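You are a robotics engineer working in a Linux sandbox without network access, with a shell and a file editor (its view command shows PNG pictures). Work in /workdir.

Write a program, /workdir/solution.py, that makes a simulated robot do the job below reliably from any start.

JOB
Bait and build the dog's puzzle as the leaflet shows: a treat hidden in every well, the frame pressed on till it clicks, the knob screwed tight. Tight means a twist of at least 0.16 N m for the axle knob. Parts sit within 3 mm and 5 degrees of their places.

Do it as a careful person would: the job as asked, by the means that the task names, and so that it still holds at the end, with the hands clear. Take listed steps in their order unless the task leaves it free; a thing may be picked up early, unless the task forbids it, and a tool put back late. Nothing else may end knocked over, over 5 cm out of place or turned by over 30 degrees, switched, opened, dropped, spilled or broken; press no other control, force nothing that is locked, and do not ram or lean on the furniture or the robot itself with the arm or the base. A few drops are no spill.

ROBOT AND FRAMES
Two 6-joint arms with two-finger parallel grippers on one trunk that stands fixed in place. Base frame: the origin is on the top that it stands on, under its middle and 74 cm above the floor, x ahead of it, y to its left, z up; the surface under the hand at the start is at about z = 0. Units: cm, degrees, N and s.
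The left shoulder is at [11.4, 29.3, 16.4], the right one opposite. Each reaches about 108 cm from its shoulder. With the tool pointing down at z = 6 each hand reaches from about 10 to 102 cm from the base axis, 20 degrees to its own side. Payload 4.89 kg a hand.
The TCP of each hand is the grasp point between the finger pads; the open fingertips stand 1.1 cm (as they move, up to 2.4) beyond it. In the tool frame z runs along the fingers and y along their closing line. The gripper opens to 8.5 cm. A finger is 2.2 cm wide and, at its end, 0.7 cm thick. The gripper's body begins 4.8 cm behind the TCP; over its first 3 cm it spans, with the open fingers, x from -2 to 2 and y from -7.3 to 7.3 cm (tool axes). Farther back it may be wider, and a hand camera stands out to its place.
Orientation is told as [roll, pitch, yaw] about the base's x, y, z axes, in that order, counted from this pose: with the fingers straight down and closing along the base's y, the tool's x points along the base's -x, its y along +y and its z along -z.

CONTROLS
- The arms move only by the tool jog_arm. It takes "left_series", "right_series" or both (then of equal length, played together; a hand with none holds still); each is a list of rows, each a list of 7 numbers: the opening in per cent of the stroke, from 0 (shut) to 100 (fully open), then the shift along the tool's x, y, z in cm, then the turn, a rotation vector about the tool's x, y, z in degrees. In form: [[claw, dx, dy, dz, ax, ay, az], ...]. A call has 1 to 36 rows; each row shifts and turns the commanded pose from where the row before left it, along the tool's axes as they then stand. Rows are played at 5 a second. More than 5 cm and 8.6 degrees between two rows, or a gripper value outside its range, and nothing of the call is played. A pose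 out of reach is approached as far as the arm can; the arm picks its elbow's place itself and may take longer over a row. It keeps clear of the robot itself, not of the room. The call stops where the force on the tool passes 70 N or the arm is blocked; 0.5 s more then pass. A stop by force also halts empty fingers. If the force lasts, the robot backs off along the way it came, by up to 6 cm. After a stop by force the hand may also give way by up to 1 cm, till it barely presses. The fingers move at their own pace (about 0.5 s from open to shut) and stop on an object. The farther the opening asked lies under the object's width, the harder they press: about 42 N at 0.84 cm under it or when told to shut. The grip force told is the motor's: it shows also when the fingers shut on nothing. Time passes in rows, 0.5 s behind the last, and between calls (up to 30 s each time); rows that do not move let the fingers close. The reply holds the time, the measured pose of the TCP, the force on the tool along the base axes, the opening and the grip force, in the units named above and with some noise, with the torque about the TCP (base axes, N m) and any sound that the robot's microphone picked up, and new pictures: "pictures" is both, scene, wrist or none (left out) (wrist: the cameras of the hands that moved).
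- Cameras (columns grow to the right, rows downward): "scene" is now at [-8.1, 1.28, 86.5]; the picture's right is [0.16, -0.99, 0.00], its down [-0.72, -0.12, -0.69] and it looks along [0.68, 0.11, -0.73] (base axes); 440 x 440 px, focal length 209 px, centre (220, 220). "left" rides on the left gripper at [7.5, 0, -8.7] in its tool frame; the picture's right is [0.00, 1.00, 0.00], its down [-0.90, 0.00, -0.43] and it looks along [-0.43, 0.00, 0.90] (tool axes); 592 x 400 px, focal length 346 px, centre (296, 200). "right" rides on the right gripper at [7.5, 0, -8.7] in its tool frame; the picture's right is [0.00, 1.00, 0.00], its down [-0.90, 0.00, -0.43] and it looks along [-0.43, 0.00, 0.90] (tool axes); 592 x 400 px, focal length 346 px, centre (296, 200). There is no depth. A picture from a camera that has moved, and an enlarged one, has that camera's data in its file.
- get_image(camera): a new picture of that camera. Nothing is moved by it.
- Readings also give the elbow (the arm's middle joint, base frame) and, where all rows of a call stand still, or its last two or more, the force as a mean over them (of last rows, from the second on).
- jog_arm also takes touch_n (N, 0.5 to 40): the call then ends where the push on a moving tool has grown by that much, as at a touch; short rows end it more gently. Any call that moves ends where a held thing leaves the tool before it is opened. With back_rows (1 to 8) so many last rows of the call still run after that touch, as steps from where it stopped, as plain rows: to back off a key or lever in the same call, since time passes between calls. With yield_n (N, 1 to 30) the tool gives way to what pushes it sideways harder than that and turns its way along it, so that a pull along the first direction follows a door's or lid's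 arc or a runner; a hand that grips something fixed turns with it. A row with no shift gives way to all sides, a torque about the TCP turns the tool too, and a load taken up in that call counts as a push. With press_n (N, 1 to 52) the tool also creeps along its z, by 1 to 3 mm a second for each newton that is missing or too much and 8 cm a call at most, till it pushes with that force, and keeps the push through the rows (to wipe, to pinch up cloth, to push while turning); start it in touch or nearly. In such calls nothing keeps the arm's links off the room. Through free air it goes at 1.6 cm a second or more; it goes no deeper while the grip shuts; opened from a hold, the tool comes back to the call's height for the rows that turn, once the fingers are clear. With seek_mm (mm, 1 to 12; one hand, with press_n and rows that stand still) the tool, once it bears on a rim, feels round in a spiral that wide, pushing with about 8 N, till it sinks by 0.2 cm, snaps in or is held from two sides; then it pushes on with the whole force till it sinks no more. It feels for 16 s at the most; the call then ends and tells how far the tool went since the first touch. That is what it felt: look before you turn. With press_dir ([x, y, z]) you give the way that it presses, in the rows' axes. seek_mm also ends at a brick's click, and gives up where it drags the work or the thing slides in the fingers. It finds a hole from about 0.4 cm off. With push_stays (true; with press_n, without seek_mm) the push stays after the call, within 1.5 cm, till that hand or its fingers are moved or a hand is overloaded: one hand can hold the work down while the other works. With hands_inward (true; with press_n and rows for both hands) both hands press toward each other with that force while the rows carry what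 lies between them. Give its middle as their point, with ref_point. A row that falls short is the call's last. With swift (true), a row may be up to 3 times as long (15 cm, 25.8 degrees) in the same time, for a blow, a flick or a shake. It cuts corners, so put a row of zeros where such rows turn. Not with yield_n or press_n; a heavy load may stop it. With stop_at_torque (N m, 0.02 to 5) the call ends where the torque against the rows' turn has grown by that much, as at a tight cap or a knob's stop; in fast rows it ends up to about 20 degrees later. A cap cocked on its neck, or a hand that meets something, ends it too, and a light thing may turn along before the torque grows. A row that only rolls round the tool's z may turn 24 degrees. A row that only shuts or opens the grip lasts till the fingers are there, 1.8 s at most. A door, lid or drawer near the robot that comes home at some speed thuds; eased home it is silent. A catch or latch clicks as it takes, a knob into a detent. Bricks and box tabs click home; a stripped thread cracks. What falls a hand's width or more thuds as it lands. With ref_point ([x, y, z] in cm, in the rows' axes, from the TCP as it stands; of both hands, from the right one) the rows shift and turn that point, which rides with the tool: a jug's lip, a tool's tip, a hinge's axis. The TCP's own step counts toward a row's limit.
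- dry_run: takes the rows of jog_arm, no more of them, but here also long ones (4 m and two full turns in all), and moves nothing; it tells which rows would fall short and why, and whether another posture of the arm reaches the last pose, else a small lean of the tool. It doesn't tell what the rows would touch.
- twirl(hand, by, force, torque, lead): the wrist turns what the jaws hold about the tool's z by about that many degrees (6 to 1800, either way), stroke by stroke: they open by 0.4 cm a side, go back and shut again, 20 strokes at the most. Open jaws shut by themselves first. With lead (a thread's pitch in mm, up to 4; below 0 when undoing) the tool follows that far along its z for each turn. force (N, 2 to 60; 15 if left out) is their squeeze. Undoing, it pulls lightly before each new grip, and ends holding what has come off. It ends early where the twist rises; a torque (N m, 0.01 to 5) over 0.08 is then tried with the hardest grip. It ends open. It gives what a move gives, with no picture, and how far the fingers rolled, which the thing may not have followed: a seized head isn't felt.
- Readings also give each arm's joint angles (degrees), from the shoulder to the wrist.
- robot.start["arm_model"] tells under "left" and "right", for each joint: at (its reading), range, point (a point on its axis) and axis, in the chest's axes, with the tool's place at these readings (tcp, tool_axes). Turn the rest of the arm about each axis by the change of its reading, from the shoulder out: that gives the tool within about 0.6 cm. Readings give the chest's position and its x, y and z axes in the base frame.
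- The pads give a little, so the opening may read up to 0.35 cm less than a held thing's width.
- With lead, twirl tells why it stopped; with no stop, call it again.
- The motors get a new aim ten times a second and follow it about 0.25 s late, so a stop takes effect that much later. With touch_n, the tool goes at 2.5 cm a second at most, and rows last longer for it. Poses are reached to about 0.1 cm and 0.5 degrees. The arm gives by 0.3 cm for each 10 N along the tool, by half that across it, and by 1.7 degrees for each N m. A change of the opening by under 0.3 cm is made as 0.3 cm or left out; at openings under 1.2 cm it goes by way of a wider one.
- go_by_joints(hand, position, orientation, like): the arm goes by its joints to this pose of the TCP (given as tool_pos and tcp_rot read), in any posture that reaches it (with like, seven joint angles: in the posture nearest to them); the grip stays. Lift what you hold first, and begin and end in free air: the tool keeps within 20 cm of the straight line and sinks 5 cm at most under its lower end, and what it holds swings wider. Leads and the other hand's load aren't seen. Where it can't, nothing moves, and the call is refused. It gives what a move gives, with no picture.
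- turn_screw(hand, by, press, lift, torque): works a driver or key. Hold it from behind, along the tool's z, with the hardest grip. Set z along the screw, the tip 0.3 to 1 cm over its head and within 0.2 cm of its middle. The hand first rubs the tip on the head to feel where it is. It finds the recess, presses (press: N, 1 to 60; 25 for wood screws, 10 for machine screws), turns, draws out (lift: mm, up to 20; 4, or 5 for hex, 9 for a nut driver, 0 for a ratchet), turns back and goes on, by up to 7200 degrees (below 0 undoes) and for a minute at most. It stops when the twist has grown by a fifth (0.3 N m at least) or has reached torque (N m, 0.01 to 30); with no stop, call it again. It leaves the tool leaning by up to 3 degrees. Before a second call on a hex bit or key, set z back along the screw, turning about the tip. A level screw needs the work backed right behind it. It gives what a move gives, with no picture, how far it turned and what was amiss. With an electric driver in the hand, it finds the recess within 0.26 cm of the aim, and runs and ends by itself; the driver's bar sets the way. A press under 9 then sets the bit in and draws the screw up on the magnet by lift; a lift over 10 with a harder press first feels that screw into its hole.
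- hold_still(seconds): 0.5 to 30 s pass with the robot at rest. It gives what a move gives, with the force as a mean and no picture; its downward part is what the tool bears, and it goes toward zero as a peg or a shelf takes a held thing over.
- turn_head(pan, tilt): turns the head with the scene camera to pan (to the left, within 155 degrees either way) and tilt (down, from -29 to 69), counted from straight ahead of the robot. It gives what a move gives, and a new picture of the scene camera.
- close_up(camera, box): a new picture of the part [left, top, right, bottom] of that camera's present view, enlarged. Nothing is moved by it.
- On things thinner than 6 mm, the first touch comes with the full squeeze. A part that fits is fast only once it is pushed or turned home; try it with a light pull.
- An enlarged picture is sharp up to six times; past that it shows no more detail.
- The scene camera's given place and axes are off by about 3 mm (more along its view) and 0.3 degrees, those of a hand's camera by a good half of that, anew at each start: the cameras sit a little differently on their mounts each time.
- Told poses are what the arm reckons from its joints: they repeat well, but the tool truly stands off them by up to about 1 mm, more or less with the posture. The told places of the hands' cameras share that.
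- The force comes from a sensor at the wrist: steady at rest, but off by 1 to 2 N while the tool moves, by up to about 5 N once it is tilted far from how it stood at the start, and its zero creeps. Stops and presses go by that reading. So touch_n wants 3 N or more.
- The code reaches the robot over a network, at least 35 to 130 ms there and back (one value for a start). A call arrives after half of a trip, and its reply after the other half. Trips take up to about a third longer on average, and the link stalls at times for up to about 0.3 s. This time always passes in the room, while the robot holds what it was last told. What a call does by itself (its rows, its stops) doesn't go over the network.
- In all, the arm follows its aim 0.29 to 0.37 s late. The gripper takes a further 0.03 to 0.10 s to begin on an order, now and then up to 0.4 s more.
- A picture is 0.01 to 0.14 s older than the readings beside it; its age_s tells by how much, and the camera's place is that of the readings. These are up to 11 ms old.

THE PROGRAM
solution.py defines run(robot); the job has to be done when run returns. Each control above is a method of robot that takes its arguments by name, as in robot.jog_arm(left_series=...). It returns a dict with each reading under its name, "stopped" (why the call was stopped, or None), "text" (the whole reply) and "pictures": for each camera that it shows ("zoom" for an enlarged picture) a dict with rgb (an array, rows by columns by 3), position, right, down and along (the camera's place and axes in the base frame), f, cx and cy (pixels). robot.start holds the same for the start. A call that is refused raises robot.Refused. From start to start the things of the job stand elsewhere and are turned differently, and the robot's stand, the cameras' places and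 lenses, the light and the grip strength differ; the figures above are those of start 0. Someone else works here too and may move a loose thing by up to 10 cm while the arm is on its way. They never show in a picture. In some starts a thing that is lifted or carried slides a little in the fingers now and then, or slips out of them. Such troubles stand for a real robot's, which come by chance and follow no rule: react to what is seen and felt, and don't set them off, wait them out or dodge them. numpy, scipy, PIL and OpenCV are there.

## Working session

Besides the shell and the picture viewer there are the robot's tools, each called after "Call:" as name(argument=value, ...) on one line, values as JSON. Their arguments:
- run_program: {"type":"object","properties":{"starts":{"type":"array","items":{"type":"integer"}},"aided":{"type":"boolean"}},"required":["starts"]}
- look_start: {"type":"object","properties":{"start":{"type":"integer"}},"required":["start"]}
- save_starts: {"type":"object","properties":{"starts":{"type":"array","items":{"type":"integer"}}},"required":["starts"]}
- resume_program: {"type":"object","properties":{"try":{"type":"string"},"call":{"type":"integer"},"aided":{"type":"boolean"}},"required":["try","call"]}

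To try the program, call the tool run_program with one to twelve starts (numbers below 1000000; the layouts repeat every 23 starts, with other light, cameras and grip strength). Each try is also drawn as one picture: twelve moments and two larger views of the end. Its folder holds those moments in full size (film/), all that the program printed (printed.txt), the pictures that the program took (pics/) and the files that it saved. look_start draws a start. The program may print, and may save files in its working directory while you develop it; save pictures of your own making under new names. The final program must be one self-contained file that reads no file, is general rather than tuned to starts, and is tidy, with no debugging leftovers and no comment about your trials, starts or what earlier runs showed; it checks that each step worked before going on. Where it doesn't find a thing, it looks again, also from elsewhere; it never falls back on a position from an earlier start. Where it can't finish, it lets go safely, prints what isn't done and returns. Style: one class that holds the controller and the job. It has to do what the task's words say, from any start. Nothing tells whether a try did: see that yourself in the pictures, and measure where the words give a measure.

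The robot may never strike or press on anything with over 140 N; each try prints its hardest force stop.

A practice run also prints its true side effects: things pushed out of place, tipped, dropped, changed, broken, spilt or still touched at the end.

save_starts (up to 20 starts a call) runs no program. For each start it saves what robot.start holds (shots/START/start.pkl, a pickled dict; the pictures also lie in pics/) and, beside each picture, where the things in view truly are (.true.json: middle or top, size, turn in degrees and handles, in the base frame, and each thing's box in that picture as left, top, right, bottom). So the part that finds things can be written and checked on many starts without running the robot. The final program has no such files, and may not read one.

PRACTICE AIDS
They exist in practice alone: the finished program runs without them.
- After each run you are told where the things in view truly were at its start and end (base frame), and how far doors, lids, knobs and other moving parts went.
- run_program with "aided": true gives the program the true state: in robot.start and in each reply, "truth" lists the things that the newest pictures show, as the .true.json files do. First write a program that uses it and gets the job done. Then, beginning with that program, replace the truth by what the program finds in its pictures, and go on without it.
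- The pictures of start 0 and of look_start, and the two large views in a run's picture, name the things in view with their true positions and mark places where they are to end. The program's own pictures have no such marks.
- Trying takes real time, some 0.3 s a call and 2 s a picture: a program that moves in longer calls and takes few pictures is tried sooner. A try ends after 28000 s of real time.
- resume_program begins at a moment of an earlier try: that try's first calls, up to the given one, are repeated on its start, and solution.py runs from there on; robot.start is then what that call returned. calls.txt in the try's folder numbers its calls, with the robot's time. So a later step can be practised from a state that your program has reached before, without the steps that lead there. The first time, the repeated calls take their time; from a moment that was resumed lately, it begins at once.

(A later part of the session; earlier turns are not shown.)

```bash
cd /workdir && cat src/d_find.py
```

```text
    # ------------------------------------------------------------------ the work place

    def light_patches(self, view):
        """The places where the view best shows a light patch of the base's size on dark ground."""
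        grid = np.dstack(np.meshgrid(np.arange(20.0, 85), np.arange(-42.0, 43), BASE_TOP))
        colour = self.sample(view["colour"], self.project(view, grid))
        light = colour[..., 2] - np.abs(colour[..., :2]).sum(-1)
        contrast = cv2.blur(light, (19, 29)) - cv2.blur(light, (25, 35))
        for _ in range(4):
            place = grid[np.unravel_index(contrast.argmax(), contrast.shape)]
            contrast[np.linalg.norm(grid - place, axis=-1) < 12] = -np.inf
            yield shift(*place)

    def find_base(self):
        """Finds the light base on its dark mat with the head's camera."""
        def fitted(place, view):
            guesses = [place @ turn(z=yaw) for yaw in range(-15, 16, 5)]
            return self.best_fit("base", guesses, [view], (3, 3, 0, 0, 0, 9))

        for head in (None, (0, 55), (25, 55), (-25, 55)):
            if head:
                self.call("turn_head", pan=head[0], tilt=head[1])
            view = self.look("scene")
            rough = max((fitted(place, view) for place in self.light_patches(view)), key=SCORE)
            _, base, agreement = fitted(rough.pose, self.zoom("base", rough.pose, 6, "scene"))
            if agreement > 0.5:
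                self.base, self.mat = base, base @ MAT_PLACE
                return
        raise Unfinished("the puzzle's base isn't in sight")

    def find_easel(self):
        """Measures the leaflet's easel, which stands between the robot and the mat."""
        edge = self.mat[0, 3] - MAT_HALF[0]
        views, slack = [self.zoom("easel", shift(edge - 6, 6), 14, "scene")], (5, 5, 0, 0, 0, 10)
        rows = ([shift(edge - gap, y) @ turn(z=yaw) for y in range(-4, 21, 2) for yaw in (-7, 0, 7)]
                for gap in range(1, 14))
        rough = max((self.best_fit("easel", row, views, slack) for row in rows), key=SCORE)
        row = [rough.pose @ shift(0, y) for y in np.arange(-5, 5.1, 0.5)]
        _, easel, agreement = self.best_fit("easel", row, views, slack)
        if agreement < 0.4:
            raise Setback("the leaflet's easel isn't in sight")
        self.easel = easel

    def calibrate(self):
        """Finds how the hand's camera sits on its mount, from several views of the base."""
        views = []
        for y, z, yaw in ((-8, 19, 0), (0, 18, -80), (0, 11, 0), (0, 18, 80), (8, 19, 0)):
            side = SIDE[self.hand]
            self.travel(self.base @ shift(0, -y * side, z) @ turn(z=yaw) @ FINGERS_DOWN)
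            views.append(self.look())
        guesses = [self.base @ shift(*step) for step in product(range(-3, 4), repeat=2)]
        self.base = self.best_fit("base", guesses, views, (1, 1, 0, 0, 0, 3)).pose
        for _ in range(3):
            sightings = []
            for view in views:
                view["pose"] = view["told"] @ self.mount[self.hand]
                view["to_camera"] = inverse(view["pose"])
                pose = self.fit("base", self.base, [view], (1, 1, 0.3, 0.3, 0.3, 2))
                places, normals, off, weight = self.match("base", pose, view, 0.1)
                sightings.append((view, carry(inverse(pose), places), normals, weight,
                                  (self.project(view, places) * normals).sum(1) + off))

            def unpack(values):
                return (shift(*values[:3]) @ turn(*values[3:6]),
                        self.base @ shift(*values[6:8]) @ turn(z=values[8]))

            def misses(values):
                mount, base = unpack(values)
                found = [2 * values[:6]]
                for view, places, normals, weight, seen in sightings:
                    moved = dict(view, to_camera=inverse(view["told"] @ mount))
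                    pixels = self.project(moved, carry(base, places))
                    found.append(weight * ((pixels * normals).sum(1) - seen))
                return np.concatenate(found)

            best = least_squares(misses, np.zeros(9), loss="cauchy", f_scale=0.5)
            self.mount[self.hand], self.base = unpack(best.x)
        if self.agreement("base", self.base, views) < 0.5:
            self.travel(PARKED[self.hand])
            self.find_base()
            raise Setback("the hand's camera doesn't show the base where it should be")
        self.mat = self.base @ MAT_PLACE

    def follow_base(self):
        """Measures the base anew from where the hand is now."""
        hidden = [part for part in self.built() if part.kind not in ("treat", "rail")]
        if self.load:
            hidden.append(Part(self.load.kind, self.tool() @ self.load.in_hand))
        views = [self.without(self.look(), hidden)]
        base = self.fit("base", self.base, views, (0.5, 0.5, 0.05, 0.05, 0.05, 1),
                        (0.4, 0.25, 0.15, 0.1, 0.05))
        if self.agreement("base", base, views) < 0.3:
            guesses = [self.base @ shift(*step) for step in product(range(-10, 11, 2), repeat=2)]
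            _, base, agreement = self.best_fit("base", guesses, views, FLAT)
            if agreement < 0.3:
                raise Setback("the base isn't where it was")
        self.base = base

    def built(self):
        return [Part(part.kind, self.base @ part.pose) for part in self.placed]

    def ground(self, points):
        """The height of what lies under each point."""
        on_mat, on_base = (carry(inverse(pose), points)[..., :2] for pose in (self.mat, self.base))
        return np.select([(np.abs(on_base) < BASE_HALF).all(-1),
                          (np.abs(on_mat) < MAT_HALF).all(-1), on_mat[..., 1] < IRONING_BOARD_Y],
                         [BASE_TOP, MAT_TOP, IRONING_BOARD_TOP], 0.0)

    # ------------------------------------------------------------------ loose parts

    @staticmethod
    def stamps(kind, yaw):
        """Weights, at three to the cm, for the part's footprint and for a band around it."""
        outline = carry(turn(z=yaw), np.vstack(PIECES[kind]))
        half = int(3 * np.abs(outline[:, :2]).max()) + 4
        inside = np.zeros((2 * half + 1,) * 2, np.uint8)
        holes = [carry(turn(z=yaw), RIMS[kind][0])] if kind in ("frame", "ring") else []
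        for points, value in zip([outline] + holes, (1, 0)):
            corners = cv2.convexHull(np.round(16 * (2.8 * points[:, :2] + half)).astype(np.int32))
            cv2.fillConvexPoly(inside, corners, value, shift=4)
        around = cv2.dilate(inside, cv2.getStructuringElement(cv2.MORPH_ELLIPSE, (7, 7))) - inside
        return inside / inside.sum(), around / around.sum()

    def roundness(self, kind, view, grid):
        """How fully each point of the grid is circled by sharp edges of the part's size."""
        def colour(offset):
            return self.sample(view["colour"], self.project(view, carry(self.mat, grid + offset)))

        slope = (colour([0.1, 0, 0]) - colour([-0.1, 0, 0])
                 + 1j * (colour([0, 0.1, 0]) - colour([0, -0.1, 0])))
        grain = (slope ** 2).sum(-1) / ((np.abs(slope) ** 2).sum(-1) + 0.15 ** 2)
        offsets = (np.arange(-6, 7) + 1j * np.arange(-6, 7)[:, None]) / 3
        band = np.abs(np.abs(offsets) - KINDS[kind].width / 2 + 0.1) < 0.35
        shares = []
        for way in (1, 1j, -1, -1j):
            arc = band & (np.abs(np.angle(offsets * way)) < 1.1)
            weights = arc * np.exp(2j * np.angle(offsets)) / arc.sum()
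            shares.append(cv2.filter2D(grain.real, -1, weights.real)
                          + cv2.filter2D(grain.imag, -1, weights.imag))
        return (np.mean(shares, axis=0) + np.min(shares, axis=0)) / 2

    def spots(self, kind, view):
        """Patches on the table with the part's colour and footprint, as roughly placed parts."""
        table = np.zeros_like(view["free"])
        self.paint(table, view, carry(self.mat, TABLE), 1)
        free = table * view["free"]
        grid = np.dstack(np.meshgrid(np.arange(-114, 78) / 3, np.arange(-192, 192) / 3,
                                     KINDS[kind].level))
        pixels = self.project(view, carry(self.mat, grid))
        like = self.sample(self.likeness(kind, view["colour"]) * free, pixels)
        seen = self.sample(free, pixels)
        yaws = range(0, KINDS[kind].symmetry, 45 if kind in PLAIN else ROUND)
        scores = []
        for yaw in yaws:
            inside, around = (
                cv2.filter2D(like, -1, stamp) / np.maximum(cv2.filter2D(seen, -1, stamp), least)
                for stamp, least in zip(self.stamps(kind, yaw), (0.8, 0.05)))
            scores.append(inside - around)
        best, turns = np.max(scores, axis=0), np.argmax(scores, axis=0)
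        if kind in PLAIN:
            best = 0.4 * best + self.roundness(kind, view, grid) * np.minimum(4 * inside, 1)
        found, least = [], 0.35 if kind == "treat" else 0.2
        while best.max() > least and len(found) < KINDS[kind].count + 3:
            at = np.unravel_index(best.argmax(), best.shape)
            pose = self.mat @ shift(*grid[at][:2]) @ turn(z=yaws[turns[at]])
            found.append(Part(kind, pose, best[at]))
            best[np.linalg.norm(grid - grid[at], axis=-1) < 0.85 * np.ptp(SKINS[kind][:, 0])] = 0
        return found

    def notice(self, view):
        """Brings the list of loose parts up to date with what the view shows."""
        for kind in KINDS:
            missing = KINDS[kind].count - sum(part.kind == kind for part in self.placed)
            hidden = [Part("easel", self.easel)]
            hidden += [part for part in self.built()
                       if part.kind == kind or {part.kind, kind} <= SWIVELS]
            if kind in PLAIN or kind == "treat":
                hidden += [part for part in self.loose + self.built()
                           if part.kind in SWIVELS and part.score > 0.3]
            if self.holder is not None and kind != "pin":
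                hidden.append(Part("holder", self.holder))
            if kind in PLAIN and kind not in self.fallen:
                hidden.append(Part("base", self.base))
            found = self.spots(kind, self.without(view, hidden)) if missing else []
            found = [part for part in found
                     if not any(same_part(part, other) for other in self.mistaken)]
            kept = [part for part in self.loose if part.kind == kind and self.sample(
                view["free"], self.project(view, carry(part.pose, SKINS[kind]))).mean() < 0.9]
            known = []
            for part in sorted(found + kept, key=lambda part: -part.score):
                if all(apart(part.pose, other.pose) > 0.8 * np.ptp(SKINS[kind][:, 1])
                       for other in known):
                    known.append(part)
            self.loose = [part for part in self.loose if part.kind != kind] + known[:missing]
            if kind == "pin" and self.holder is None and known and known[0].score > 0.5:
                self.holder = known[0].pose

    def forget_shadows(self, part):
        """Drops the faint spots that lie too close to a measured part to be parts themselves."""
        outline = carry(part.pose, SKINS[part.kind])[:, :2]
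        self.loose = [other for other in self.loose if other.score > 0.45
                      or np.linalg.norm(outline - other.pose[:2, 3], axis=1).min() > 1.3]

    def survey(self, stations=SURVEY):
        """Looks over this hand's half of the table from high up."""
        for x, y in stations:
            self.opening[self.hand] = FULL_OPENING
            self.travel(self.mat @ shift(x, y * SIDE[self.hand], 34) @ FINGERS_DOWN @ turn(y=12))
            view = self.look()
            self.balance(view, self.hand)
            self.mat = self.fit("mat", self.mat, [view], (1, 1, 0, 0, 0, 1), (0.2, 0.15, 0.1))
            self.notice(view)

    def hover(self, part, aside=0.0):
        """Brings the hand's camera over a part, or by so much to either side."""
        point, things = carry(part.pose, UP * KINDS[part.kind].level), self.obstacles()
        poses = [shift(*point) @ turn(z=yaw) @ shift(-1.5, side, height) @ FINGERS_DOWN
                 for height in (14, 18) for yaw in range(0, 360, 30) for side in {aside, -aside}]
        self.opening[self.hand] = FULL_OPENING
        poses.sort(key=lambda pose: self.strain(pose) + pose[2, 3] / 8
                   + self.crowding(pose, FULL_OPENING, things, 1.5))
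        self.travel(next(filter(self.reaches, poses), poses[0]))

    @staticmethod
    def tumbles(part, tilts):
        """The part's pose, turned on the spot and tipped by these tilts in all directions."""
        point = carry(part.pose, UP * KINDS[part.kind].level)
        yaws = {ROUND: [0], 45: [0, 15, 30], 180: [0, 90],
                360: [-15, 0, 15, 165, 180, 195]}[KINDS[part.kind].symmetry]
        for tilt, yaw in product(tilts, yaws):
            pose = part.pose @ turn(z=yaw)
            for way in range(0, 360, {0: 360, 90: 30, 180: 360}.get(tilt, 90)):
                yield turned_about(pose, point, tilt * (pose @ turn(z=way))[:3, 0])

    def postures(self, part, view, tilts):
        """Ways in which a part may rest on the ground, by these tilts, where the view shows it."""
        point = carry(part.pose, UP * KINDS[part.kind].level)
        upright = turned_about(part.pose, point, swing(part.pose[:3, 2], UP))
        sight = point - view["pose"][:3, 3]
        for pose in self.tumbles(Part(part.kind, upright), tilts):
            for _ in range(2):
                points = carry(pose, SKINS[part.kind] if tilt_of(pose) > 1 else [0 * UP])
                sunk = (self.ground(points) - points[:, 2]).max()
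                pose = shift(*sight / sight[2] * sunk) @ pose
            yield pose

    def squared(self, part):
        """A round part with its x axis turned up its slope, or else along the mat's."""
        if KINDS[part.kind].symmetry > ROUND:
            return part
        uphill = np.degrees(np.arctan2(part.pose[2, 1], part.pose[2, 0]))
        yaw = uphill if tilt_of(part.pose) > 4 else yaw_of(inverse(part.pose) @ self.mat)
        return part._replace(pose=part.pose @ turn(z=yaw))

    def measure(self, part):
        """The exact pose of a part that is roughly known and lies under the hand's camera."""
        kind = part.kind
        views = [self.zoom(kind, part.pose, 2.0)]
        flat = self.best_fit(kind, self.postures(part, views[0], [0]), views, FLAT)
        even = np.ptp(self.ground(carry(flat.pose, 1.2 * SKINS[kind]))) == 0
        if flat.score > (0.6 if even else 0.75) and kind not in self.fallen:
            return flat
        self.hover(part, aside=11)
        views.append(self.zoom(kind, part.pose, 2.5))

        def likeliest(groups):
            return max((self.best_fit(kind, guesses, views, ANYHOW) for guesses in groups),
                       key=lambda fitted: self.evidence(fitted, views))

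        upright, *others = ([*self.postures(part, views[0], tilts)] for tilts in TILTS)
        best = likeliest([[part.pose, *upright]])
        if best.score < 0.7 or kind in self.fallen:
            best = likeliest([[best.pose], *others])
            if best.score < 0.55 and kind in self.fallen:
                beside = ([shift(*by) @ pose for by in circle(1.7, 0, count=6) for pose in poses]
                          for poses in (upright, *others))
                best = likeliest([[best.pose], *beside])
            best = likeliest(self.tumbles(best, tilts) for tilts in TILTS)
        tilts = (0, PIN_AT_REST) if kind == "pin" else (0,)
        flat = self.best_fit(kind, self.postures(self.squared(best), views[0], tilts), views, FLAT)
        alike = kind in TWO_SIDED or tilt_of(inverse(flat.pose) @ best.pose) < 45
        if flat.score > best.score - 0.1 * alike:
            best = flat
        return best if self.has_colour(best, views[0]) else best._replace(score=0.0)

    def trace(self, stray):
        """Searches for a part under the place where it was lost, whatever it may rest on."""
        kind, last, _ = stray
        drop = max(last[2, 3] - self.ground(last[:3, 3]), 0)
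        halfway = Part(kind, shift(z=-drop / 2) @ last)
        views = []
        for aside in (0, 9):
            self.hover(halfway, aside)
            views.append(self.zoom(kind, halfway.pose, 3.5 + drop / 2))
        guesses = [shift(x, y, -z) @ last for x, y in product((-2, 0, 2), repeat=2)
                   for z in np.linspace(0, drop, int(drop) + 2)]
        part = self.best_fit(kind, guesses, views, ANYHOW)
        if part.score < 0.3 or not self.has_colour(part, views[0]):
            return None
        self.hover(part)
        part = self.measure(part)
        middle = self.middle(kind, part.pose)
        if part.score < 0.5 or any(np.linalg.norm(self.middle(kind, other.pose) - middle) < 0.8
                                   for other in self.built() if other.kind == kind):
            return None
        self.loose = [other for other in self.loose if not same_part(other, part)]
        return part

    def locate(self, kind, around=None):
        """Finds a loose part of this kind, and leaves the nearer hand over it."""
        def promise(part):
            return (min(part.score, 0.45)
                    - 0.1 * min(sum(same_part(part, other) for other in self.tried), 1)
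                    - apart(part.pose, self.base if around is None else around) / 1000)

        if self.stray and self.stray.kind == kind:
            self.stray = self.trace(self.stray)
            if self.stray:
                return self.stray
        searches = [(hand, stations) for stations in (SURVEY, SECOND_SURVEY)
                    for hand in sorted(SIDE, key=lambda hand: hand != self.hand)]
        for _ in range(24):
            known = [part for part in self.loose if part.kind == kind]
            if not known:
                if not searches:
                    break
                hand, stations = searches.pop(0)
                self.use(hand)
                self.mistaken = [] if len(searches) == 1 else self.mistaken
                self.survey(stations)
                continue
            expected = max(known, key=promise)
            self.use("left" if expected.pose[1, 3] + 4 * SIDE[self.hand] > 0 else "right")
            self.hover(expected)
            self.notice(self.look())
            near = [part for part in self.loose if same_part(part, expected, 3)]
            if near or kind in self.fallen:
                seen = max(near, key=SCORE, default=expected)
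                part = self.measure(seen)
                self.loose = [other for other in self.loose if other is not seen]
                if part.score > 0.5:
                    return part
                self.mistaken.append(seen)
        raise Unfinished(f"no loose {kind} is in sight")
```

```bash
cd /workdir && cat src/e_plan.py
```

```text
    # ------------------------------------------------------------------ room for the hand

    @staticmethod
    def fingertip(width):
        """How far the fingertips stand beyond the TCP at this opening."""
        return np.interp(width, (0, 1.55, 2.65, 4, 5.65, 7, 8.5),
                         (2.37, 2.41, 2.34, 2.2, 1.95, 1.61, 1.06))

    def finger_boxes(self, width):
        """The fingers as boxes in the tool's frame: (middle, half size)."""
        tip = self.fingertip(width)
        return [(np.array([0, side * (width + thick) / 2, tip - back]),
                 np.array([half_x, thick / 2, half_z]))
                for half_x, thick, back, half_z in ((1.1, 0.9, 0.4, 0.4), (1.1, 1.55, 2.3, 1.5),
                                                    (1.9, 3.1, 5.5, 1.7))
                for side in (-1, 1)]

    def obstacles(self):
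        parts = self.loose + self.built() + [Part("easel", self.easel)]
        if self.holder is not None:
            parts.append(Part("holder", self.holder))
        return np.vstack([carry(part.pose, SKINS[part.kind]) for part in parts])

    def gaps(self, pose, width, things, load=None):
        """How far the hand and its load stay from the things, and from the ground."""
        boxes = self.finger_boxes(width) + HAND_BOXES
        body = carry(pose, np.vstack([middle + half * LATTICE for middle, half in boxes]))
        if load:
            points = carry(load.in_hand, SKINS[load.kind])
            boxes.append(((points.min(0) + points.max(0)) / 2, np.ptp(points, axis=0) / 2))
            body = np.r_[body, carry(pose, points) + 0.1 * UP]
        middles, halves = (np.array(column)[:, None] for column in zip(*boxes))
        near = carry(inverse(pose), things)
        near = near[((near > (middles - halves).min(0) - 2)
                     & (near < (middles + halves).max(0) + 2)).all(1)]
        beyond = np.abs(near - middles) - halves
        beside = np.linalg.norm(np.maximum(beyond, 0), axis=-1) + np.minimum(beyond.max(-1), 0)
        return beside.min(initial=2.0), (body[:, 2] - self.ground(body)).min()

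    def arm_gap(self, pose, easel):
        """How far the shoulder, the upper arm and the wrist stay from the easel."""
        side = SIDE[self.hand]
        root, wrist = np.array([6, 42 * side, 16.4]), carry(pose, -24.2 * UP)
        ahead = turn(z=self.heading(pose))[:3, 0]
        inward = side * np.cross(ahead, UP)
        link = side * np.cross(inward, pose[:3, 2])
        knuckle = wrist - 10 * link / np.linalg.norm(link)
        out, up = (knuckle - root) @ ahead, (knuckle - root)[2]
        span = np.hypot(out, up)
        lift = np.arctan2(up, out) + np.arccos(min((span ** 2 + 269.6) / (85 * span), 1))
        links = ((root, 16.5 * inward, 6.2), (knuckle, -14 * inward, 4.4),
                 (root + 13.8 * inward, 42.5 * (ahead * np.cos(lift) + UP * np.sin(lift)), 5.3))
        gaps = []
        for start, run, radius in links:
            points = carry(easel, SKINS["easel"]) - start
            share = np.clip(points @ run / (run @ run), 0, 1)
            gaps.append(np.linalg.norm(points - share[:, None] * run, axis=1).min() - radius)
        return min(gaps)

    def strain(self, pose):
        """How awkward a pose is for the wrist; about 1 for a quarter turn."""
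        stance = self.stance(pose)
        twist, lean = abs(stance[5] - self.heading(pose)), np.hypot(*stance[3:5])
        return (twist / 90) ** 2 + (lean / 20) ** 2 + 1000 * (twist > 163 or lean > 66)

    def crowding(self, pose, width, things, margin=0.5, load=None):
        """How much room a pose lacks: 0 with room to spare, 20 or more where it touches."""
        beside, below = self.gaps(pose, width, things, load)
        return (20 * max(1 - beside / margin, 0) + 80 * max(-beside, 0) + 200 * max(0.1 - below, 0)
                + 15 * max(1.2 - self.arm_gap(pose, self.easel), 0))

    def failures(self, pose):
        """How often the hand has come back empty from about this pose."""
        changes = [inverse(pose) @ other for other in self.failed_grips]
        return sum(np.linalg.norm(change[:3, 3]) < 1.5 and np.abs(np.diag(change)).min() > 0.92
                   for change in changes)

    def grip(self, kind, lean=0, yaw=0, lift=0):
        """The tool's pose on a part, with the fingertips' lower corner at the grip's height."""
        shape, side, slant = KINDS[kind], np.sign(lean), np.radians(abs(lean))
        reach = max(np.interp(abs(lean), (0, 45, 90), (1.1, 0, -0.55)),
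                    min(2.2 * np.cos(slant) - shape.width / 2, 1.1) if kind == "pin" else -1)
        corner = shift(side * reach, 0, shape.grip[1] + lift - 0.15 * np.sin(slant))
        return (shift(shape.grip[0]) @ turn(z=yaw) @ corner @ turn(y=lean)
                @ shift(-1.1 * side, 0, self.fingertip(shape.width)) @ FINGERS_DOWN)

    def grips(self, kind):
        """Grips that leave the part's underside free: (cost, pose of the tool, width)."""
        shape = KINDS[kind]
        lifts = (0, 0.8) if height_of(kind) - shape.grip[1] > 1.5 else (0,)
        for lean, yaw, lift in product(range(-50, 91, 10), range(0, 360, shape.grip_step), lifts):
            yield (4 * (lean != 0) + (lean / 35) ** 2 + 15 * lift,
                   self.grip(kind, lean, yaw, lift), shape.width)

    def pinches(self, kind):
        """Grips on any two opposite sides, which serve to lay the part down in a better way."""
        for axes in (turn(), turn(z=90), turn(x=90)):
            points = carry(inverse(axes), np.vstack(PIECES[kind]))
            near, far = (points[np.abs(points[:, 1] - end) < 0.05].mean(0)
                         for end in (points[:, 1].min(), points[:, 1].max()))
            width = np.ptp(points[:, 1])
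            for lean, yaw, (aside, depth) in product(range(0, 360, 15), (0, 180),
                                                     ((0, 0.8), (0, 0.4), (-0.5, 0.4), (0.5, 0.4))):
                grip = (axes @ shift(*(near + far) / 2) @ turn(y=lean) @ turn(z=yaw)
                        @ shift(aside, 0, self.fingertip(width) - depth) @ FINGERS_DOWN)
                if width < FULL_OPENING - 1.5:
                    cost = 32 - 10 * depth + 4 * abs(aside) + (self.least_tilt(grip) / 20) ** 2
                    yield cost, grip, width

    @staticmethod
    def least_tilt(grip):
        """How far from upright a part stays in this grip when the hand leans as far as it can."""
        camera_below = grip[2, 0] < -0.1
        return max(tilt_of(grip @ FINGERS_DOWN) - (40 if camera_below else 55), 0)

    def plan_grip(self, part, seat):
        """The best way to take a part for this seat: (the part's pose, grip, width, opening)."""
        kind, shape, things = part.kind, KINDS[part.kind], self.obstacles()
        poses = [self.squared(part).pose]
        if kind in TWO_SIDED:
            poses.append(poses[0] @ flipped(kind))
        options = []
        for pose, (cost, grip, width) in product(poses, [*self.grips(kind), *self.pinches(kind)]):
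            tool = pose @ grip
            cost += self.strain(tool) + 25 * tool[2, 1] ** 2
            cost += 30 * self.failures(tool)
            if kind == "pin" and not self.can_set(Load(kind, inverse(grip))):
                cost += 30
            elif shape.symmetry >= 180 or kind == "pin":
                cost += min([2 * self.strain(self.base @ seat @ turn(z=yaw) @ grip)
                             for yaw in range(0, 360, max(shape.symmetry, 90))] + [12])
            options += [(cost + extra, pose, grip, width, width + spare)
                        for spare, extra in ((1.5, 0), (0.7, 2), (0.3, 14))]
        best, least = None, 90
        for cost, pose, grip, width, opening in sorted(options, key=lambda option: option[0]):
            if cost >= least:
                break
            cost += max(self.crowding(pose @ grip, opening, things),
                        self.crowding(pose @ grip, width, things),
                        self.crowding(pose @ grip @ shift(z=-3.5), opening, things))
            if cost < least and self.reaches(*(pose @ grip @ shift(z=z) for z in (-4.5, 0.7))):
                best, least = (pose, grip, width, opening), cost
        return best

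    @staticmethod
    def can_set(load):
        """Whether a load is held upright enough; only the pin leaves room for a leaning hand."""
        return tilt_of(FINGERS_DOWN @ load.in_hand) < (56 if load.kind == "pin" else 7)

    def plan_push(self, part):
        """How to push a part away from the things and ledges around it: (start, end)."""
        points, things = carry(part.pose, SKINS[part.kind]), self.obstacles()
        floor, neighbours = np.median(self.ground(points)), KDTree(things)

        def tightness(step):
            moved = points[::7] + step
            around = moved[:, None] + 1.5 * CORNERS
            on_mat = carry(inverse(self.mat), around)[..., :2]
            off_table = ((on_mat < TABLE[0, :2]) | (on_mat > TABLE[-1, :2])).any(-1)
            return ((self.ground(around) != floor).mean() + 5 * (self.ground(moved) > floor).mean()
                    + 3 * off_table.mean() + 2 * np.exp(-neighbours.query(moved)[0]).mean())

        options = []
        for way in range(0, 360, 15):
            step = PUSH * turn(z=way)[:3, 0]
            cost = 100 * (tightness(step / 2) + tightness(step))
            for slant, yaw in product((-30, 0, 30), (0, 180)):
                ahead = turn(z=way + slant)[:3, 0]
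                rear = points[points @ ahead < (points @ ahead).min() + 0.15].mean(0)
                start = (shift(*rear - 1.4 * ahead + (self.fingertip(0) - 0.2) * UP)
                         @ turn(z=way + slant + yaw) @ FINGERS_DOWN)
                ends = start, shift(*step) @ start
                trouble = sum(self.crowding(end, 0, things) for end in ends) + self.strain(start)
                options.append((cost + trouble + 30 * self.failures(start), ends))
        return min(options, key=lambda option: option[0])[1]

    def free_place(self):
        """A pose of the tool that stands its load on a clear part of the mat, close by.

        A load that is held crosswise is set on its edge, as upright as the hand can lean, so
        that it tips flat or at least onto its side. The pin is laid on its side.
        """
        kind, in_hand = self.load
        here, grip, things = self.tool() @ in_hand, inverse(in_hand), self.obstacles()
        opening, lean = self.reading("width") + 1.3, swing(UP, -grip[:3, 2])
        tilt = PIN_AT_REST if kind == "pin" else self.least_tilt(grip)
        tipped = turn(*-tilt * lean / (np.linalg.norm(lean) + 1e-9))
        fingers = [middle + half * CORNERS for middle, half in self.finger_boxes(opening)]
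        low = min(self.lowest(kind, tipped), carry(tipped @ grip, fingers)[..., 2].min() - 0.1)
        tipped = shift(z=-low) @ tipped

        def next_grip(pose):
            if kind == "pin":
                return self.squared(Part(kind, pose @ tipped)).pose @ self.grip(kind, 50)
            return min((pose @ self.grip(kind, yaw=yaw)
                        for yaw in range(0, 360, max(KINDS[kind].symmetry, 90))), key=self.strain)

        def awkwardness(pose):
            return self.strain(pose @ tipped @ grip) + min(self.strain(next_grip(pose)), 8)

        places = [self.mat @ shift(x, y) for x in range(-10, 15, 2) for y in range(-40, 41, 2)]
        places.sort(key=lambda at: apart(at, here) + 3 * max(-SIDE[self.hand] * at[1, 3], 0))
        for margin, place in product((2.0, 1.0), places):
            poses = [place @ turn(z=yaw) for yaw in range(0, 360, 30)]
            for pose in sorted(poses, key=awkwardness)[:7]:
                tool = pose @ tipped @ grip
                points = np.vstack([carry(at, SKINS[kind][::7]) for at in (pose, pose @ tipped)])
                if ((self.ground(points[:, None] + margin * CORNERS) == MAT_TOP).all()
                        and self.crowding(tool, opening, things, margin, self.load) < 1
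                        and self.crowding(next_grip(pose), KINDS[kind].width + 0.7, things) < 10
                        and self.reaches(shift(z=3) @ tool, tool, next_grip(pose))):
                    return tool
        raise Unfinished(f"there is no room on the mat for the {kind}")
```

```bash
cd /workdir && cat src/f_job.py; cat exp.py; cat dbg.py
```

```text
    # ------------------------------------------------------------------ handling

    def holding(self):
        """Whether something keeps the fingers apart; a weak reading is taken a second time."""
        if self.reading("finger_force") < LEAST_FORCE:
            self.rest()
        return self.reading("finger_force") > LEAST_FORCE and self.reading("width") > 0.1

    def close_gently(self, width):
        """Shuts the fingers on a soft thing, a little tighter each time, till they just hold."""
        for squeeze in np.arange(0.11, 0.35, 0.01):
            self.set_opening(width + 0.35)
            self.set_opening(width - squeeze)
            if self.reading("finger_force") > GENTLE_FORCE:
                return

    def push(self, start, end):
        """Pushes a part along the ground with the shut fingers."""
        self.failed_grips.append(start)
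        self.opening[self.hand] = 0.1
        self.travel(shift(z=3) @ start)
        if self.move(start, 0.3, touch_n=4):
            self.move(end, 0.3, touch_n=4)
        self.rise(3.0)

    def pick(self, part, seat):
        """Takes a part and lifts it; one that is hemmed in is only pushed clear."""
        kind, shape = part.kind, KINDS[part.kind]
        self.forget_shadows(part)
        plan = self.plan_grip(part, seat)
        way_out = None if plan else self.plan_push(part)
        self.loose.append(part)
        self.tried.append(part)
        if not plan:
            self.push(*way_out)
            raise Setback(f"there is no room to take the {kind}")
        pose, grip, width, self.opening[self.hand] = plan
        self.failed_grips.append(pose @ grip)
        self.travel(pose @ grip @ shift(z=-3.5))
        views = [self.zoom(kind, pose, 1.5)]
        spin = 5 * (shape.symmetry > ROUND or tilt_of(pose) > 45)
        seen = self.fit(kind, pose, views, (1, 1, 0.02, 0.3, 0.3, spin))
        if self.agreement(kind, seen, views) < 0.35 or apart(seen, pose) > 0.7:
            raise Setback(f"the {kind} isn't where it was")
        self.move(seen @ grip @ shift(z=-3.0))
        self.move(seen @ grip, 0.4, touch_n=5)
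        if (inverse(seen @ grip) @ self.tool())[2, 3] < -0.25:
            self.move(self.tool() @ shift(z=-4))
            raise Setback(f"something is in the way of the {kind}")
        if kind == "treat":
            self.close_gently(width)
        else:
            self.set_opening(width - FIRM_SQUEEZE)
        if not self.holding() or self.reading("width") > width + 0.35:
            self.let_go()
            raise Setback(f"the fingers have missed the {kind}")
        self.loose.pop()
        self.load, self.stray, self.failed_grips = Load(kind, inverse(self.tool()) @ seen), None, []
        if kind == "pin" and kind not in self.fallen and tilt_of(seen) < 10:
            self.holder = seen
        self.rise(3.0, 1.0)

    def let_go(self, spare=1.2):
        """Opens the fingers and draws them back."""
        self.load = None
        self.set_opening(min(self.reading("width") + spare, FULL_OPENING))
        self.move(self.tool() @ shift(z=-4.5), 1.5)

    def check_load(self):
        """Measures how the part sits in the fingers, in which it may have slid."""
        kind, in_hand = self.load
        self.rest()
        tool = self.tool()
        views = [self.zoom(kind, tool @ in_hand, 1.5)]
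        spin = 6 * (KINDS[kind].symmetry > ROUND)
        pitch = 2 if kind in STUBBY else 10
        pose = self.fit(kind, tool @ in_hand, views, (0.5, 0.3, 0.05, 0.3, 2, spin),
                        axes=tool[:3, :3])
        seen = Part(kind, pose, self.agreement(kind, pose, views))
        slid = self.best_fit(kind, [pose], views, (1, 0.3, 0.6, 0.1, pitch, spin), tool[:3, :3])
        if slid.score > seen.score + 0.1:
            seen = slid
        if seen.score < 0.3:
            raise Setback(f"the {kind} lies badly in the fingers")
        self.load = Load(kind, inverse(tool) @ seen.pose)

    def lay_down(self):
        """Puts the load on the mat, or an upright pin into its holder, to be taken afresh."""
        kind, in_hand = self.load
        if kind == "pin" and self.holder is not None and tilt_of(FINGERS_DOWN @ in_hand) < 25:
            tool = self.holder @ inverse(in_hand)
        else:
            tool = self.free_place()
        self.travel(shift(z=3) @ tool)
        self.move(tool, 0.25, touch_n=4)
        self.loose.append(Part(kind, tool @ in_hand))
        self.let_go()

    def empty_hand(self):
        """Puts down what is held, or notes where it has slipped out."""
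        if self.load and self.holding():
            self.lay_down()
        elif self.load:
            self.stray = Part(self.load.kind, self.tool() @ self.load.in_hand)
            self.let_go()
        if self.stray:
            self.fallen.add(self.stray.kind)

    def check_upright(self):
        if not self.can_set(self.load):
            raise Setback(f"the {self.load.kind} is askew in the fingers")

    def insert(self, seat, entry, stop):
        """Lowers the load over its seat, from where it enters to where it is to be let go."""
        kind, things = self.load.kind, self.obstacles()

        def tool_at(place, height):
            return self.base @ shift(z=height - place[2, 3]) @ place @ inverse(self.load.in_hand)

        def awkwardness(place):
            tool = tool_at(place, stop)
            return self.strain(tool) + self.crowding(tool, KINDS[kind].width + 1.2, things)

        self.check_upright()
        seats = sorted((seat @ turn(z=yaw) for yaw in range(0, 360, KINDS[kind].symmetry)),
                       key=awkwardness)
        seat = next((at for at in seats if self.reaches(tool_at(at, entry), tool_at(at, stop))),
                    seats[0])
        self.travel(tool_at(seat, entry + 1.5))
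        play = 0.22 if kind == "pin" else 0.08
        for aside in ((0, 0), (-play, 0), (0, play), (0, -play), (play, 0)):
            self.check_load()
            self.check_upright()
            self.follow_base()
            self.settle(tool_at(seat @ shift(*aside), entry + 0.5))
            if self.sink_to(tool_at(seat, stop)[2, 3]):
                return
            self.rise(tool_at(seat, entry + 1.5)[2, 3] - self.tool()[2, 3], 0.6)
        raise Setback(f"the {kind} won't go into its place")

    def sits(self, kind, seat):
        """Whether a picture shows the part in its seat; if so, it counts as built in."""
        self.placed.append(Part(kind, seat))
        found = False
        try:
            found = any(self.shows(kind, seat, aside) for aside in (0, 7))
        finally:
            if not found:
                self.placed.pop()
        return found

    def inspect(self, kind, seat, aside, play=(0,)):
        """Measures a part in its seat, or shifted from there along x by one of `play`."""
        self.hover(Part(kind, self.base @ seat), aside)
        self.follow_base()
        goal = self.base @ seat
        above = [part for part in self.built()
                 if part.kind in {"axle", "knob", "frame"} - {kind} and kind != "knob"]
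        view = self.without(self.zoom(kind, goal, 1.5 + np.ptp(play)), above)
        guess = max((goal @ shift(x) for x in play),
                    key=lambda pose: self.colour_share(kind, pose, view))
        seen = self.best_fit(kind, [guess], [view], SLIDING if np.ptp(play) else FLAT, goal[:3, :3])
        return seen if self.has_colour(seen, view) else seen._replace(score=0.0)

    def shows(self, kind, seat, aside):
        _, pose, score = self.inspect(kind, seat, aside)
        miss = inverse(self.base @ seat) @ pose
        return (score > (0.55 if kind in STUBBY else 0.45)
                and np.hypot(*miss[:2, 3]) < (0.5 if kind == "treat" else 0.3)
                and (KINDS[kind].symmetry < 180 or abs(yaw_of(miss)) < 4))

    def install(self, kind, seat, entry, stop=None, fasten=None):
        """Fetches a part and puts it into its seat; `entry` and `stop` are heights on the base."""
        if fasten or kind not in self.fallen or not self.sits(kind, seat):
            self.pick(self.locate(kind), seat)
            self.insert(seat, entry, seat[2, 3] if stop is None else stop)
            self.stray = Part(kind, self.tool() @ self.load.in_hand)
            if fasten:
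                fasten()
            self.let_go()
            if kind in SWIVELS:
                self.square_stack()
            if not self.sits(kind, seat):
                raise Setback(f"the {kind} doesn't sit in its place")
        self.stray = None

    def bait(self, well, rim, floor):
        self.install("treat", shift(*well, floor), rim, rim - 0.2)

    def press_frame(self):
        """Presses on the frame's two bars with the fingertips till it clicks."""
        self.let_go()
        self.set_opening(3.9)
        yaw = 180 * round(yaw_of(inverse(self.base) @ self.tool() @ FINGERS_DOWN) / 180)
        for x, force in ((0, 35), (0, 52), (2.2, 52), (-2.2, 52)):
            top = (self.base @ shift(x, 0, RAIL_HEIGHT + 0.9 + self.fingertip(3.9))
                   @ turn(z=yaw) @ FINGERS_DOWN)
            self.move(shift(z=1.2) @ top)
            self.move(top, 0.2, touch_n=4)
            self.jog([np.eye(4)] * 15, press_n=force)
            self.rise(2.0, 0.5)
            if "snap" in self.sounds:
                return
        raise Setback("the frame doesn't click")

    def centre_slider(self, well):
        """Slides a slider back over its well if it has been knocked along its channel."""
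        inward = -np.sign(well[0])
        _, pose, score = self.inspect("slider", shift(*well), 0, inward * np.arange(0, 5, 0.5))
        if score < 0.3:
            raise Setback("a slider isn't in sight")
        goal = self.base @ shift(*well)
        if inward * (inverse(goal) @ pose)[0, 3] > 0.25:
            grip = (shift(z=1.9 + self.fingertip(1.6)) @ turn(z=-90 * SIDE[self.hand])
                    @ FINGERS_DOWN)
            self.opening[self.hand] = 3.0
            self.travel(shift(z=3) @ pose @ grip)
            self.move(pose @ grip, 0.4, touch_n=5)
            self.set_opening(1.3)
            self.move(shift(*(goal - pose)[:2, 3]) @ self.tool(), 0.2, touch_n=6)
            self.let_go()
            raise Setback("a slider doesn't stay over its well")

    def screw_knob(self):
        """Screws the knob down till the twist tells that it is tight, and feels that it is down."""
        self.load = None
        axis = self.base @ shift(*AXLE)
        for _ in range(14):
            stopped = self.call("twirl", hand=self.hand, by=450, force=30, lead=THREAD_LEAD,
                                torque=TIGHTENING_TWIST)["stopped"]
            grip = shift(*(axis - self.tool())[:2, 3]) @ self.tool()
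            self.opening[self.hand] = KINDS["knob"].width + 1.5
            if stopped and "twist" not in stopped:
                raise Setback("the knob doesn't take the thread")
            if stopped and "torque asked for" in stopped:
                if self.feel_height(axis @ shift(z=8.0)) < 0.3:
                    return
                self.set_opening(KINDS["knob"].width + 1.5)
                self.move(grip, 0.5, touch_n=5)
                self.call("twirl", hand=self.hand, by=-200, force=45, lead=-THREAD_LEAD)
            else:
                self.move(grip)
        raise Unfinished("the knob doesn't get tight")

    def feel_height(self, top):
        """Touches a face with the shut fingers; tells how far it stands above the given one."""
        self.rise(4.5)
        self.set_opening(0.6)
        touch = shift(*(top - self.tool())[:3, 3] + self.fingertip(0.6) * UP) @ self.tool()
        self.move(shift(z=1.3) @ touch)
        self.move(shift(z=-0.3) @ touch, 0.1, touch_n=3)
        height = self.tool()[2, 3] - touch[2, 3]
        self.rise(1.5)
        return height

    def square_stack(self):
        """Pinches the cups and the lid into line, so that their pin holes meet."""
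        self.opening[self.hand] = 7.5
        pinch = self.base @ shift(*SWIVEL_WELL, 1.2 + self.fingertip(4.8)) @ FINGERS_DOWN
        self.travel(shift(z=6) @ pinch)
        self.settle(shift(z=5) @ pinch)
        self.move(shift(z=-5) @ self.tool(), 0.5, touch_n=5)
        self.set_opening(4.5)
        self.let_go(2.5)

    def lock(self):
        self.square_stack()
        self.install("pin", shift(*PIN_HOLE, -1.0), 5.0)

    def slide_easel(self, goal):
        """Takes the easel by its top edge and slides it along the table."""
        self.use("right")
        grip = (shift(-EASEL_LEAN, -9.5, EASEL_HEIGHT) @ turn(y=-30) @ shift(-0.2, 0, -0.3)
                @ turn(z=90) @ FINGERS_DOWN)
        self.opening[self.hand] = 6.0
        self.travel(self.easel @ grip @ shift(z=-6))
        self.move(self.easel @ grip, 0.5, touch_n=5)
        self.set_opening(0.0)
        self.move(goal @ inverse(self.easel) @ self.tool(), 0.8)
        self.let_go(5.0)
        self.travel(PARKED[self.hand])
        self.find_easel()
        if apart(self.easel, goal) > 2.5:
            raise Setback("the easel doesn't follow the hand")

    # ------------------------------------------------------------------ the job

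    def make_room(self):
        """Slides the easel out of the sweep of the shoulders, after clearing its way."""
        x, y = self.easel[:2, 3]
        goal = shift(max(EASEL_CLEAR_X - x, 0), -y) @ self.easel

        def in_way(part):
            points = np.vstack([carry(inverse(easel) @ part.pose, SKINS[part.kind])
                                for easel in np.linspace(self.easel, goal, 9)[1:]])
            return (np.abs(points[:, :2] + [EASEL_DEPTH / 2, 0])
                    < [EASEL_DEPTH / 2 + 0.8, EASEL_HALF + 2]).all(1).any()

        if abs(y) > 0.3 + (x - EASEL_CLEAR_X) / 2:
            for part in list(filter(in_way, self.loose)):
                self.pick(self.locate(part.kind, part.pose), shift())
                self.lay_down()
            self.slide_easel(goal)

    def find_work_place(self):
        self.find_base()
        for hand in ("left", "right"):
            self.hand = hand
            self.move(PARKED[hand])
        self.find_easel()
        self.easel_home = self.easel

    def explore(self, hand):
        self.use(hand)
        self.calibrate()
        self.survey()

    def tidy(self):
        """Takes the hands clear and puts the easel back."""
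        if self.easel_home is not None:
            self.travel(PARKED[self.hand])
            if apart(self.easel, self.easel_home) > 1:
                self.slide_easel(self.easel_home)

    def steps(self):
        """The whole job: (what is to be done, method, arguments)."""
        yield "finding the work place", self.find_work_place, ()
        yield "finding the parts on the right", self.explore, ("right",)
        yield "making room for the left arm", self.make_room, ()
        yield "finding the parts on the left", self.explore, ("left",)
        for well in CONE_WELLS:
            yield "a treat in a cone's well", self.bait, (well, 0.0, WELL_FLOOR)
        for well in SLIDER_WELLS:
            yield "a treat in a slider's well", self.bait, (well, RAIL_HEIGHT, WELL_FLOOR)
        yield "a treat in the well by the axle", self.bait, (SWIVEL_WELL, 0.0, WELL_FLOOR)
        for well in SLIDER_WELLS:
            yield "a slider over its well", self.install, ("slider", shift(*well), RAIL_HEIGHT)
        yield "the frame", self.install, ("frame", shift(z=RAIL_HEIGHT), 1.5, 1.0, self.press_frame)
        for well in CONE_WELLS:
            yield "a cone over its well", self.install, ("cone", shift(*well, -0.7), 0.0)
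        for kind, level in (("orange cup", 0.0), ("yellow cup", 2.0)):
            yield f"the {kind}", self.install, (kind, shift(*PIN_HOLE, level), AXLE_HEIGHT)
            yield f"a treat in the {kind}", self.bait, (SWIVEL_WELL, level + 2.0, level + 0.6)
        yield "the lid", self.install, ("lid", shift(*PIN_HOLE, 4.0), AXLE_HEIGHT)
        yield "the spacer ring", self.install, ("ring", shift(*AXLE, 5.0), AXLE_HEIGHT)
        yield ("the knob", self.install,
               ("knob", shift(*AXLE, 5.8), AXLE_HEIGHT, 6.7, self.screw_knob))
        yield "the lock pin", self.lock, ()
        for well in SLIDER_WELLS:
            yield "a last check of a slider", self.centre_slider, (well,)

    def persist(self, method, arguments):
        """Repeats a step, with an empty hand each time, till it gets through."""
        for attempt in range(1, ATTEMPTS + 1):
            try:
                self.empty_hand()
                return method(*arguments)
            except (Setback, self.robot.Refused):
                if attempt == ATTEMPTS:
                    raise

    def work_through(self, steps):
        for done, (_, method, arguments) in enumerate(steps):
            try:
                self.persist(method, arguments)
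            except (Unfinished, self.robot.Refused) as reason:
                left = "; ".join(step[0] for step in steps[done:])
                print(f"Stopped: {reason}. Not done: {left}.")
                return

    def build(self):
        self.work_through(list(self.steps()))
        self.work_through([("tidying up", self.tidy, ())])


def run(robot):
    PuzzleBuilder(robot).build()

_insert = PuzzleBuilder.insert; _persist = PuzzleBuilder.persist; _plan = PuzzleBuilder.plan_grip
DROPS = {'treat': 1, 'slider': 1, 'cone': 1, 'frame': 1, 'orange cup': 0, 'yellow cup': 1, 'lid': 1, 'ring': 1, 'knob': 1, 'pin': 1}
_S = {}
def _ins(self, seat, entry, stop):
    kind = self.load.kind
    rng = _S.setdefault('rng', np.random.default_rng(int(abs(self.base[0, 3]) * 1e4)))
    if DROPS[kind] and tilt_of(FINGERS_DOWN @ self.load.in_hand) < 7:
        DROPS[kind] -= 1
        here = self.tool() @ self.load.in_hand
        goal = self.base @ shift(z=entry + 1.5 - seat[2, 3]) @ seat
        way = (goal - here)[:3, 3]
        f = next((f for f in np.arange(0, 1, .01) if self.ground(here[:3, 3] + way * f) == BASE_TOP), 1) + rng.uniform(-.8, .4) / np.linalg.norm(way[:2])
        if rng.uniform() < .5: f = rng.uniform(0.2, 1)
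        self.travel(shift(*way[:2] * f, max(way[2], 0) + (2 if kind in ('cone', 'slider', 'treat') else 0)) @ self.tool())
        self.log('STEP !! TEST DROP %s f=%.2f %s' % (kind, f, _fmt(self.tool() @ self.load.in_hand)))
        _S['drag'] = rng.uniform() < .25
        self.set_opening(KINDS[kind].width + .8)
    return _insert(self, seat, entry, stop)
def _pl(self, part, seat):
    if _S.pop('drag', 0): return None
    return _plan(self, part, seat)
def _per(self, m, a):
    try: return _persist(self, m, a)
    except Unfinished as e:
        self.log('STEP !! GAVE UP %r' % e); print('gave up', e); self.stray = None
PuzzleBuilder.insert = _ins; PuzzleBuilder.persist = _per; PuzzleBuilder.plan_grip = _pl


# ======================= development wrapper
import pickle, time, traceback, base64, zlib
def _fmt(a):
    if isinstance(a, np.ndarray) and a.shape == (4, 4):
        u = a @ FINGERS_DOWN if a[2, 2] < -0.35 else a
        return '<%.2f %.2f %.2f y%.1f t%.1f>' % (*a[:3, 3], yaw_of(u), tilt_of(u))
    if isinstance(a, (float, np.floating)): return '%.2f' % a
    if isinstance(a, dict): return 'V%s' % a.get('n', '')
    if isinstance(a, (tuple, list, np.ndarray)): return '(' + ' '.join(_fmt(x) for x in a) + ')' if len(a) < 25 else '[%d]' % len(a)
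    if callable(a) or hasattr(a, '__next__'): return '.'
    return str(a)
class _Robot:
    def __init__(s, r, log): s._r, s._log, s.n, s.start, s.Refused, s.replies = r, log, 0, r.start, r.Refused, {}
    def __getattr__(s, name):
        def f(**k):
            s.n += 1
            r = getattr(s._r, name)(**k)
            for p in r.get('pictures', {}).values(): p['n'] = s.n
            s.replies[s.n] = (name, {a: b for a, b in k.items() if 'series' not in a}, {a: b for a, b in r.items() if a != 'pictures'})
            o = {a: b for a, b in k.items() if 'series' not in a}
            if name == 'dry_run' and 'every' not in r['text']: s._log('* dry ' + r['text'][:110])
            if name in ('jog_arm', 'twirl'):
                h = k.get('hand') or ('left' if 'left_series' in k else 'right')
                extra = [l for l in r['text'].split('\n') if l.strip() and not l.startswith(('left_', 'right_', 'chest', 'head pan', 'time_s', 'left joints', 'right joints'))]
                if o or r['stopped'] or extra:
                    s._log('* %s %s pos%s rot%s F%s T%s w%s g%s %s' % (name, o, *(r[h + q] for q in ('_tool_pos', '_tcp_rot', '_contact_force', '_wrist_torque', '_width', '_finger_force')), ' / '.join(extra)))
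            return r
        return f
def run(robot):
    out = open('log.txt', 'w', buffering=1); depth = [0]; fits = []; states = {}; B = []
    def log(t): print('%4d %6.1f %s%s' % (R.n, B[0].now.get('time_s', 0) if B else 0, ' ' * depth[0], t), file=out)
    R = _Robot(robot, log)
    def state(b):
        d = {k: v for k, v in b.__dict__.items() if k not in ('robot', 'now', 'wide')}
        d['wide'] = {c: {k: v for k, v in w.items() if k not in ('colour', 'free')} for c, w in b.wide.items()}
        d['now'] = {k: v for k, v in b.now.items() if k.startswith(('left_', 'right_', 'time'))}
        return pickle.dumps({k: [tuple(p) for p in v] if k in ('loose', 'placed', 'mistaken', 'tried') else tuple(v) if k in ('load', 'stray') and v else v for k, v in d.items()})
    class D(PuzzleBuilder):
        def develop(s, p, c):
            v = PuzzleBuilder.develop(s, p, c); v['n'] = p.get('n', 0); v['cam'] = c
            if B: states[v['n']] = state(s)
            return v
        def steps(s):
            for i, st in enumerate(PuzzleBuilder.steps(s), -4):
                if (i < 0 and not STATE) or (i >= int(FIRST) and (ONLY is None or i in ONLY)):
                    def go(*a, i=i, st=st):
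                        log('=== STEP %d %s' % (i, st[0])); states.setdefault('step%d' % i, (R.n, state(s)))
                        try: st[1](*a)
                        except Exception as e: log('STEP !! %r' % e); raise
                    yield st[0], go, st[2]
    def wrap_(name):
        f = getattr(PuzzleBuilder, name)
        def g(s, *a, **k):
            quiet = name in ('fit', 'agreement') and getattr(g_, 'inside', 0)
            if quiet: return f(s, *a, **k)
            if name in ('best_fit', 'calibrate'): g_.inside = 1
            depth[0] += 1; t = time.process_time(); n0 = R.n
            try: r = f(s, *a, **k)
            except Unfinished as e:
                log('%s !! %s' % (name, e)); raise
            finally:
                depth[0] -= 1
                if name in ('best_fit', 'calibrate'): g_.inside = 0
            t = time.process_time() - t
            if name in ('fit', 'best_fit'):
                fits.append((traceback.extract_stack()[-2].name, a[0], r if name == 'fit' else r[1], [{q: w for q, w in v.items() if q not in ('colour', 'free')} for v in a[2]]))
                a = (a[0], a[1] if name == 'fit' else '', a[2])
            if name == 'agreement': a = a[:1]
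            if name == 'has_colour': a = ()
            if name in ('plan_grip', 'pick'): a = (a[0].kind,)
            extra = ''
            if name == 'survey': extra = '; '.join('%s %.1f %.1f %.2f' % (p.kind[:3], *p.pose[:2, 3], p.score) for p in s.loose)
            if name == 'settle': m = inverse(a[0]) @ s.tool(); extra = _fmt(m[:3, 3]) + _fmt(rotation_of(m))
            if name == 'calibrate': extra = _fmt(s.mount[s.hand][:3, 3]) + _fmt(rotation_of(s.mount[s.hand])) + _fmt(s.base)
            if name == "close_gently": extra = str([(r[2][s.hand + "_width"], r[2][s.hand + "_finger_force"]) for k, r in R.replies.items() if k > n0][1::2])
            if name in ("check_load", "pick") and s.load: extra = 'in hand ' + _fmt(FINGERS_DOWN @ s.load.in_hand) + ' w%s g%s' % (s.reading('width'), s.reading('finger_force'))
            log('%s%s -> %s %s%s' % (name, _fmt(a), _fmt(r), extra, ' cpu%.1f' % t if t > 1.5 else ''))
            return r
        setattr(D, name, g)
    def g_(): pass
    for name in 'fit best_fit agreement find_base find_easel calibrate survey measure plan_grip free_place pick check_load lay_down insert sits slide_easel press_frame screw_knob settle feel_height locate trace has_colour close_gently inspect push'.split() + EXTRA:
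        if hasattr(PuzzleBuilder, name): wrap_(name)
    try:
        if STATE:
            b = D.__new__(D); b.__dict__.update(pickle.loads(zlib.decompress(base64.b64decode(STATE)))); b.robot = R; b.now.update(robot.start); b.at_rest = False; b.sounds = ''
            for k in ('loose', 'placed', 'mistaken', 'tried'): setattr(b, k, [Part(*p) for p in getattr(b, k, [])])
            b.load = b.load and Load(*b.load); b.fallen = getattr(b, 'fallen', None) or set(); b.failed_grips = []; b.stray = getattr(b, 'stray', None) and Part(*b.stray); b.easel_home = b.easel if b.easel_home is None else b.easel_home
        else: b = D(R)
        B.append(b); D.log = lambda s, t: log(t); b.build(); log('END')
    except Exception:
        log(traceback.format_exc()); print('EXC', traceback.format_exc()[-300:])
    pickle.dump(dict(fits=fits, states=states, replies=R.replies), open('dbg.pkl', 'wb'))
```

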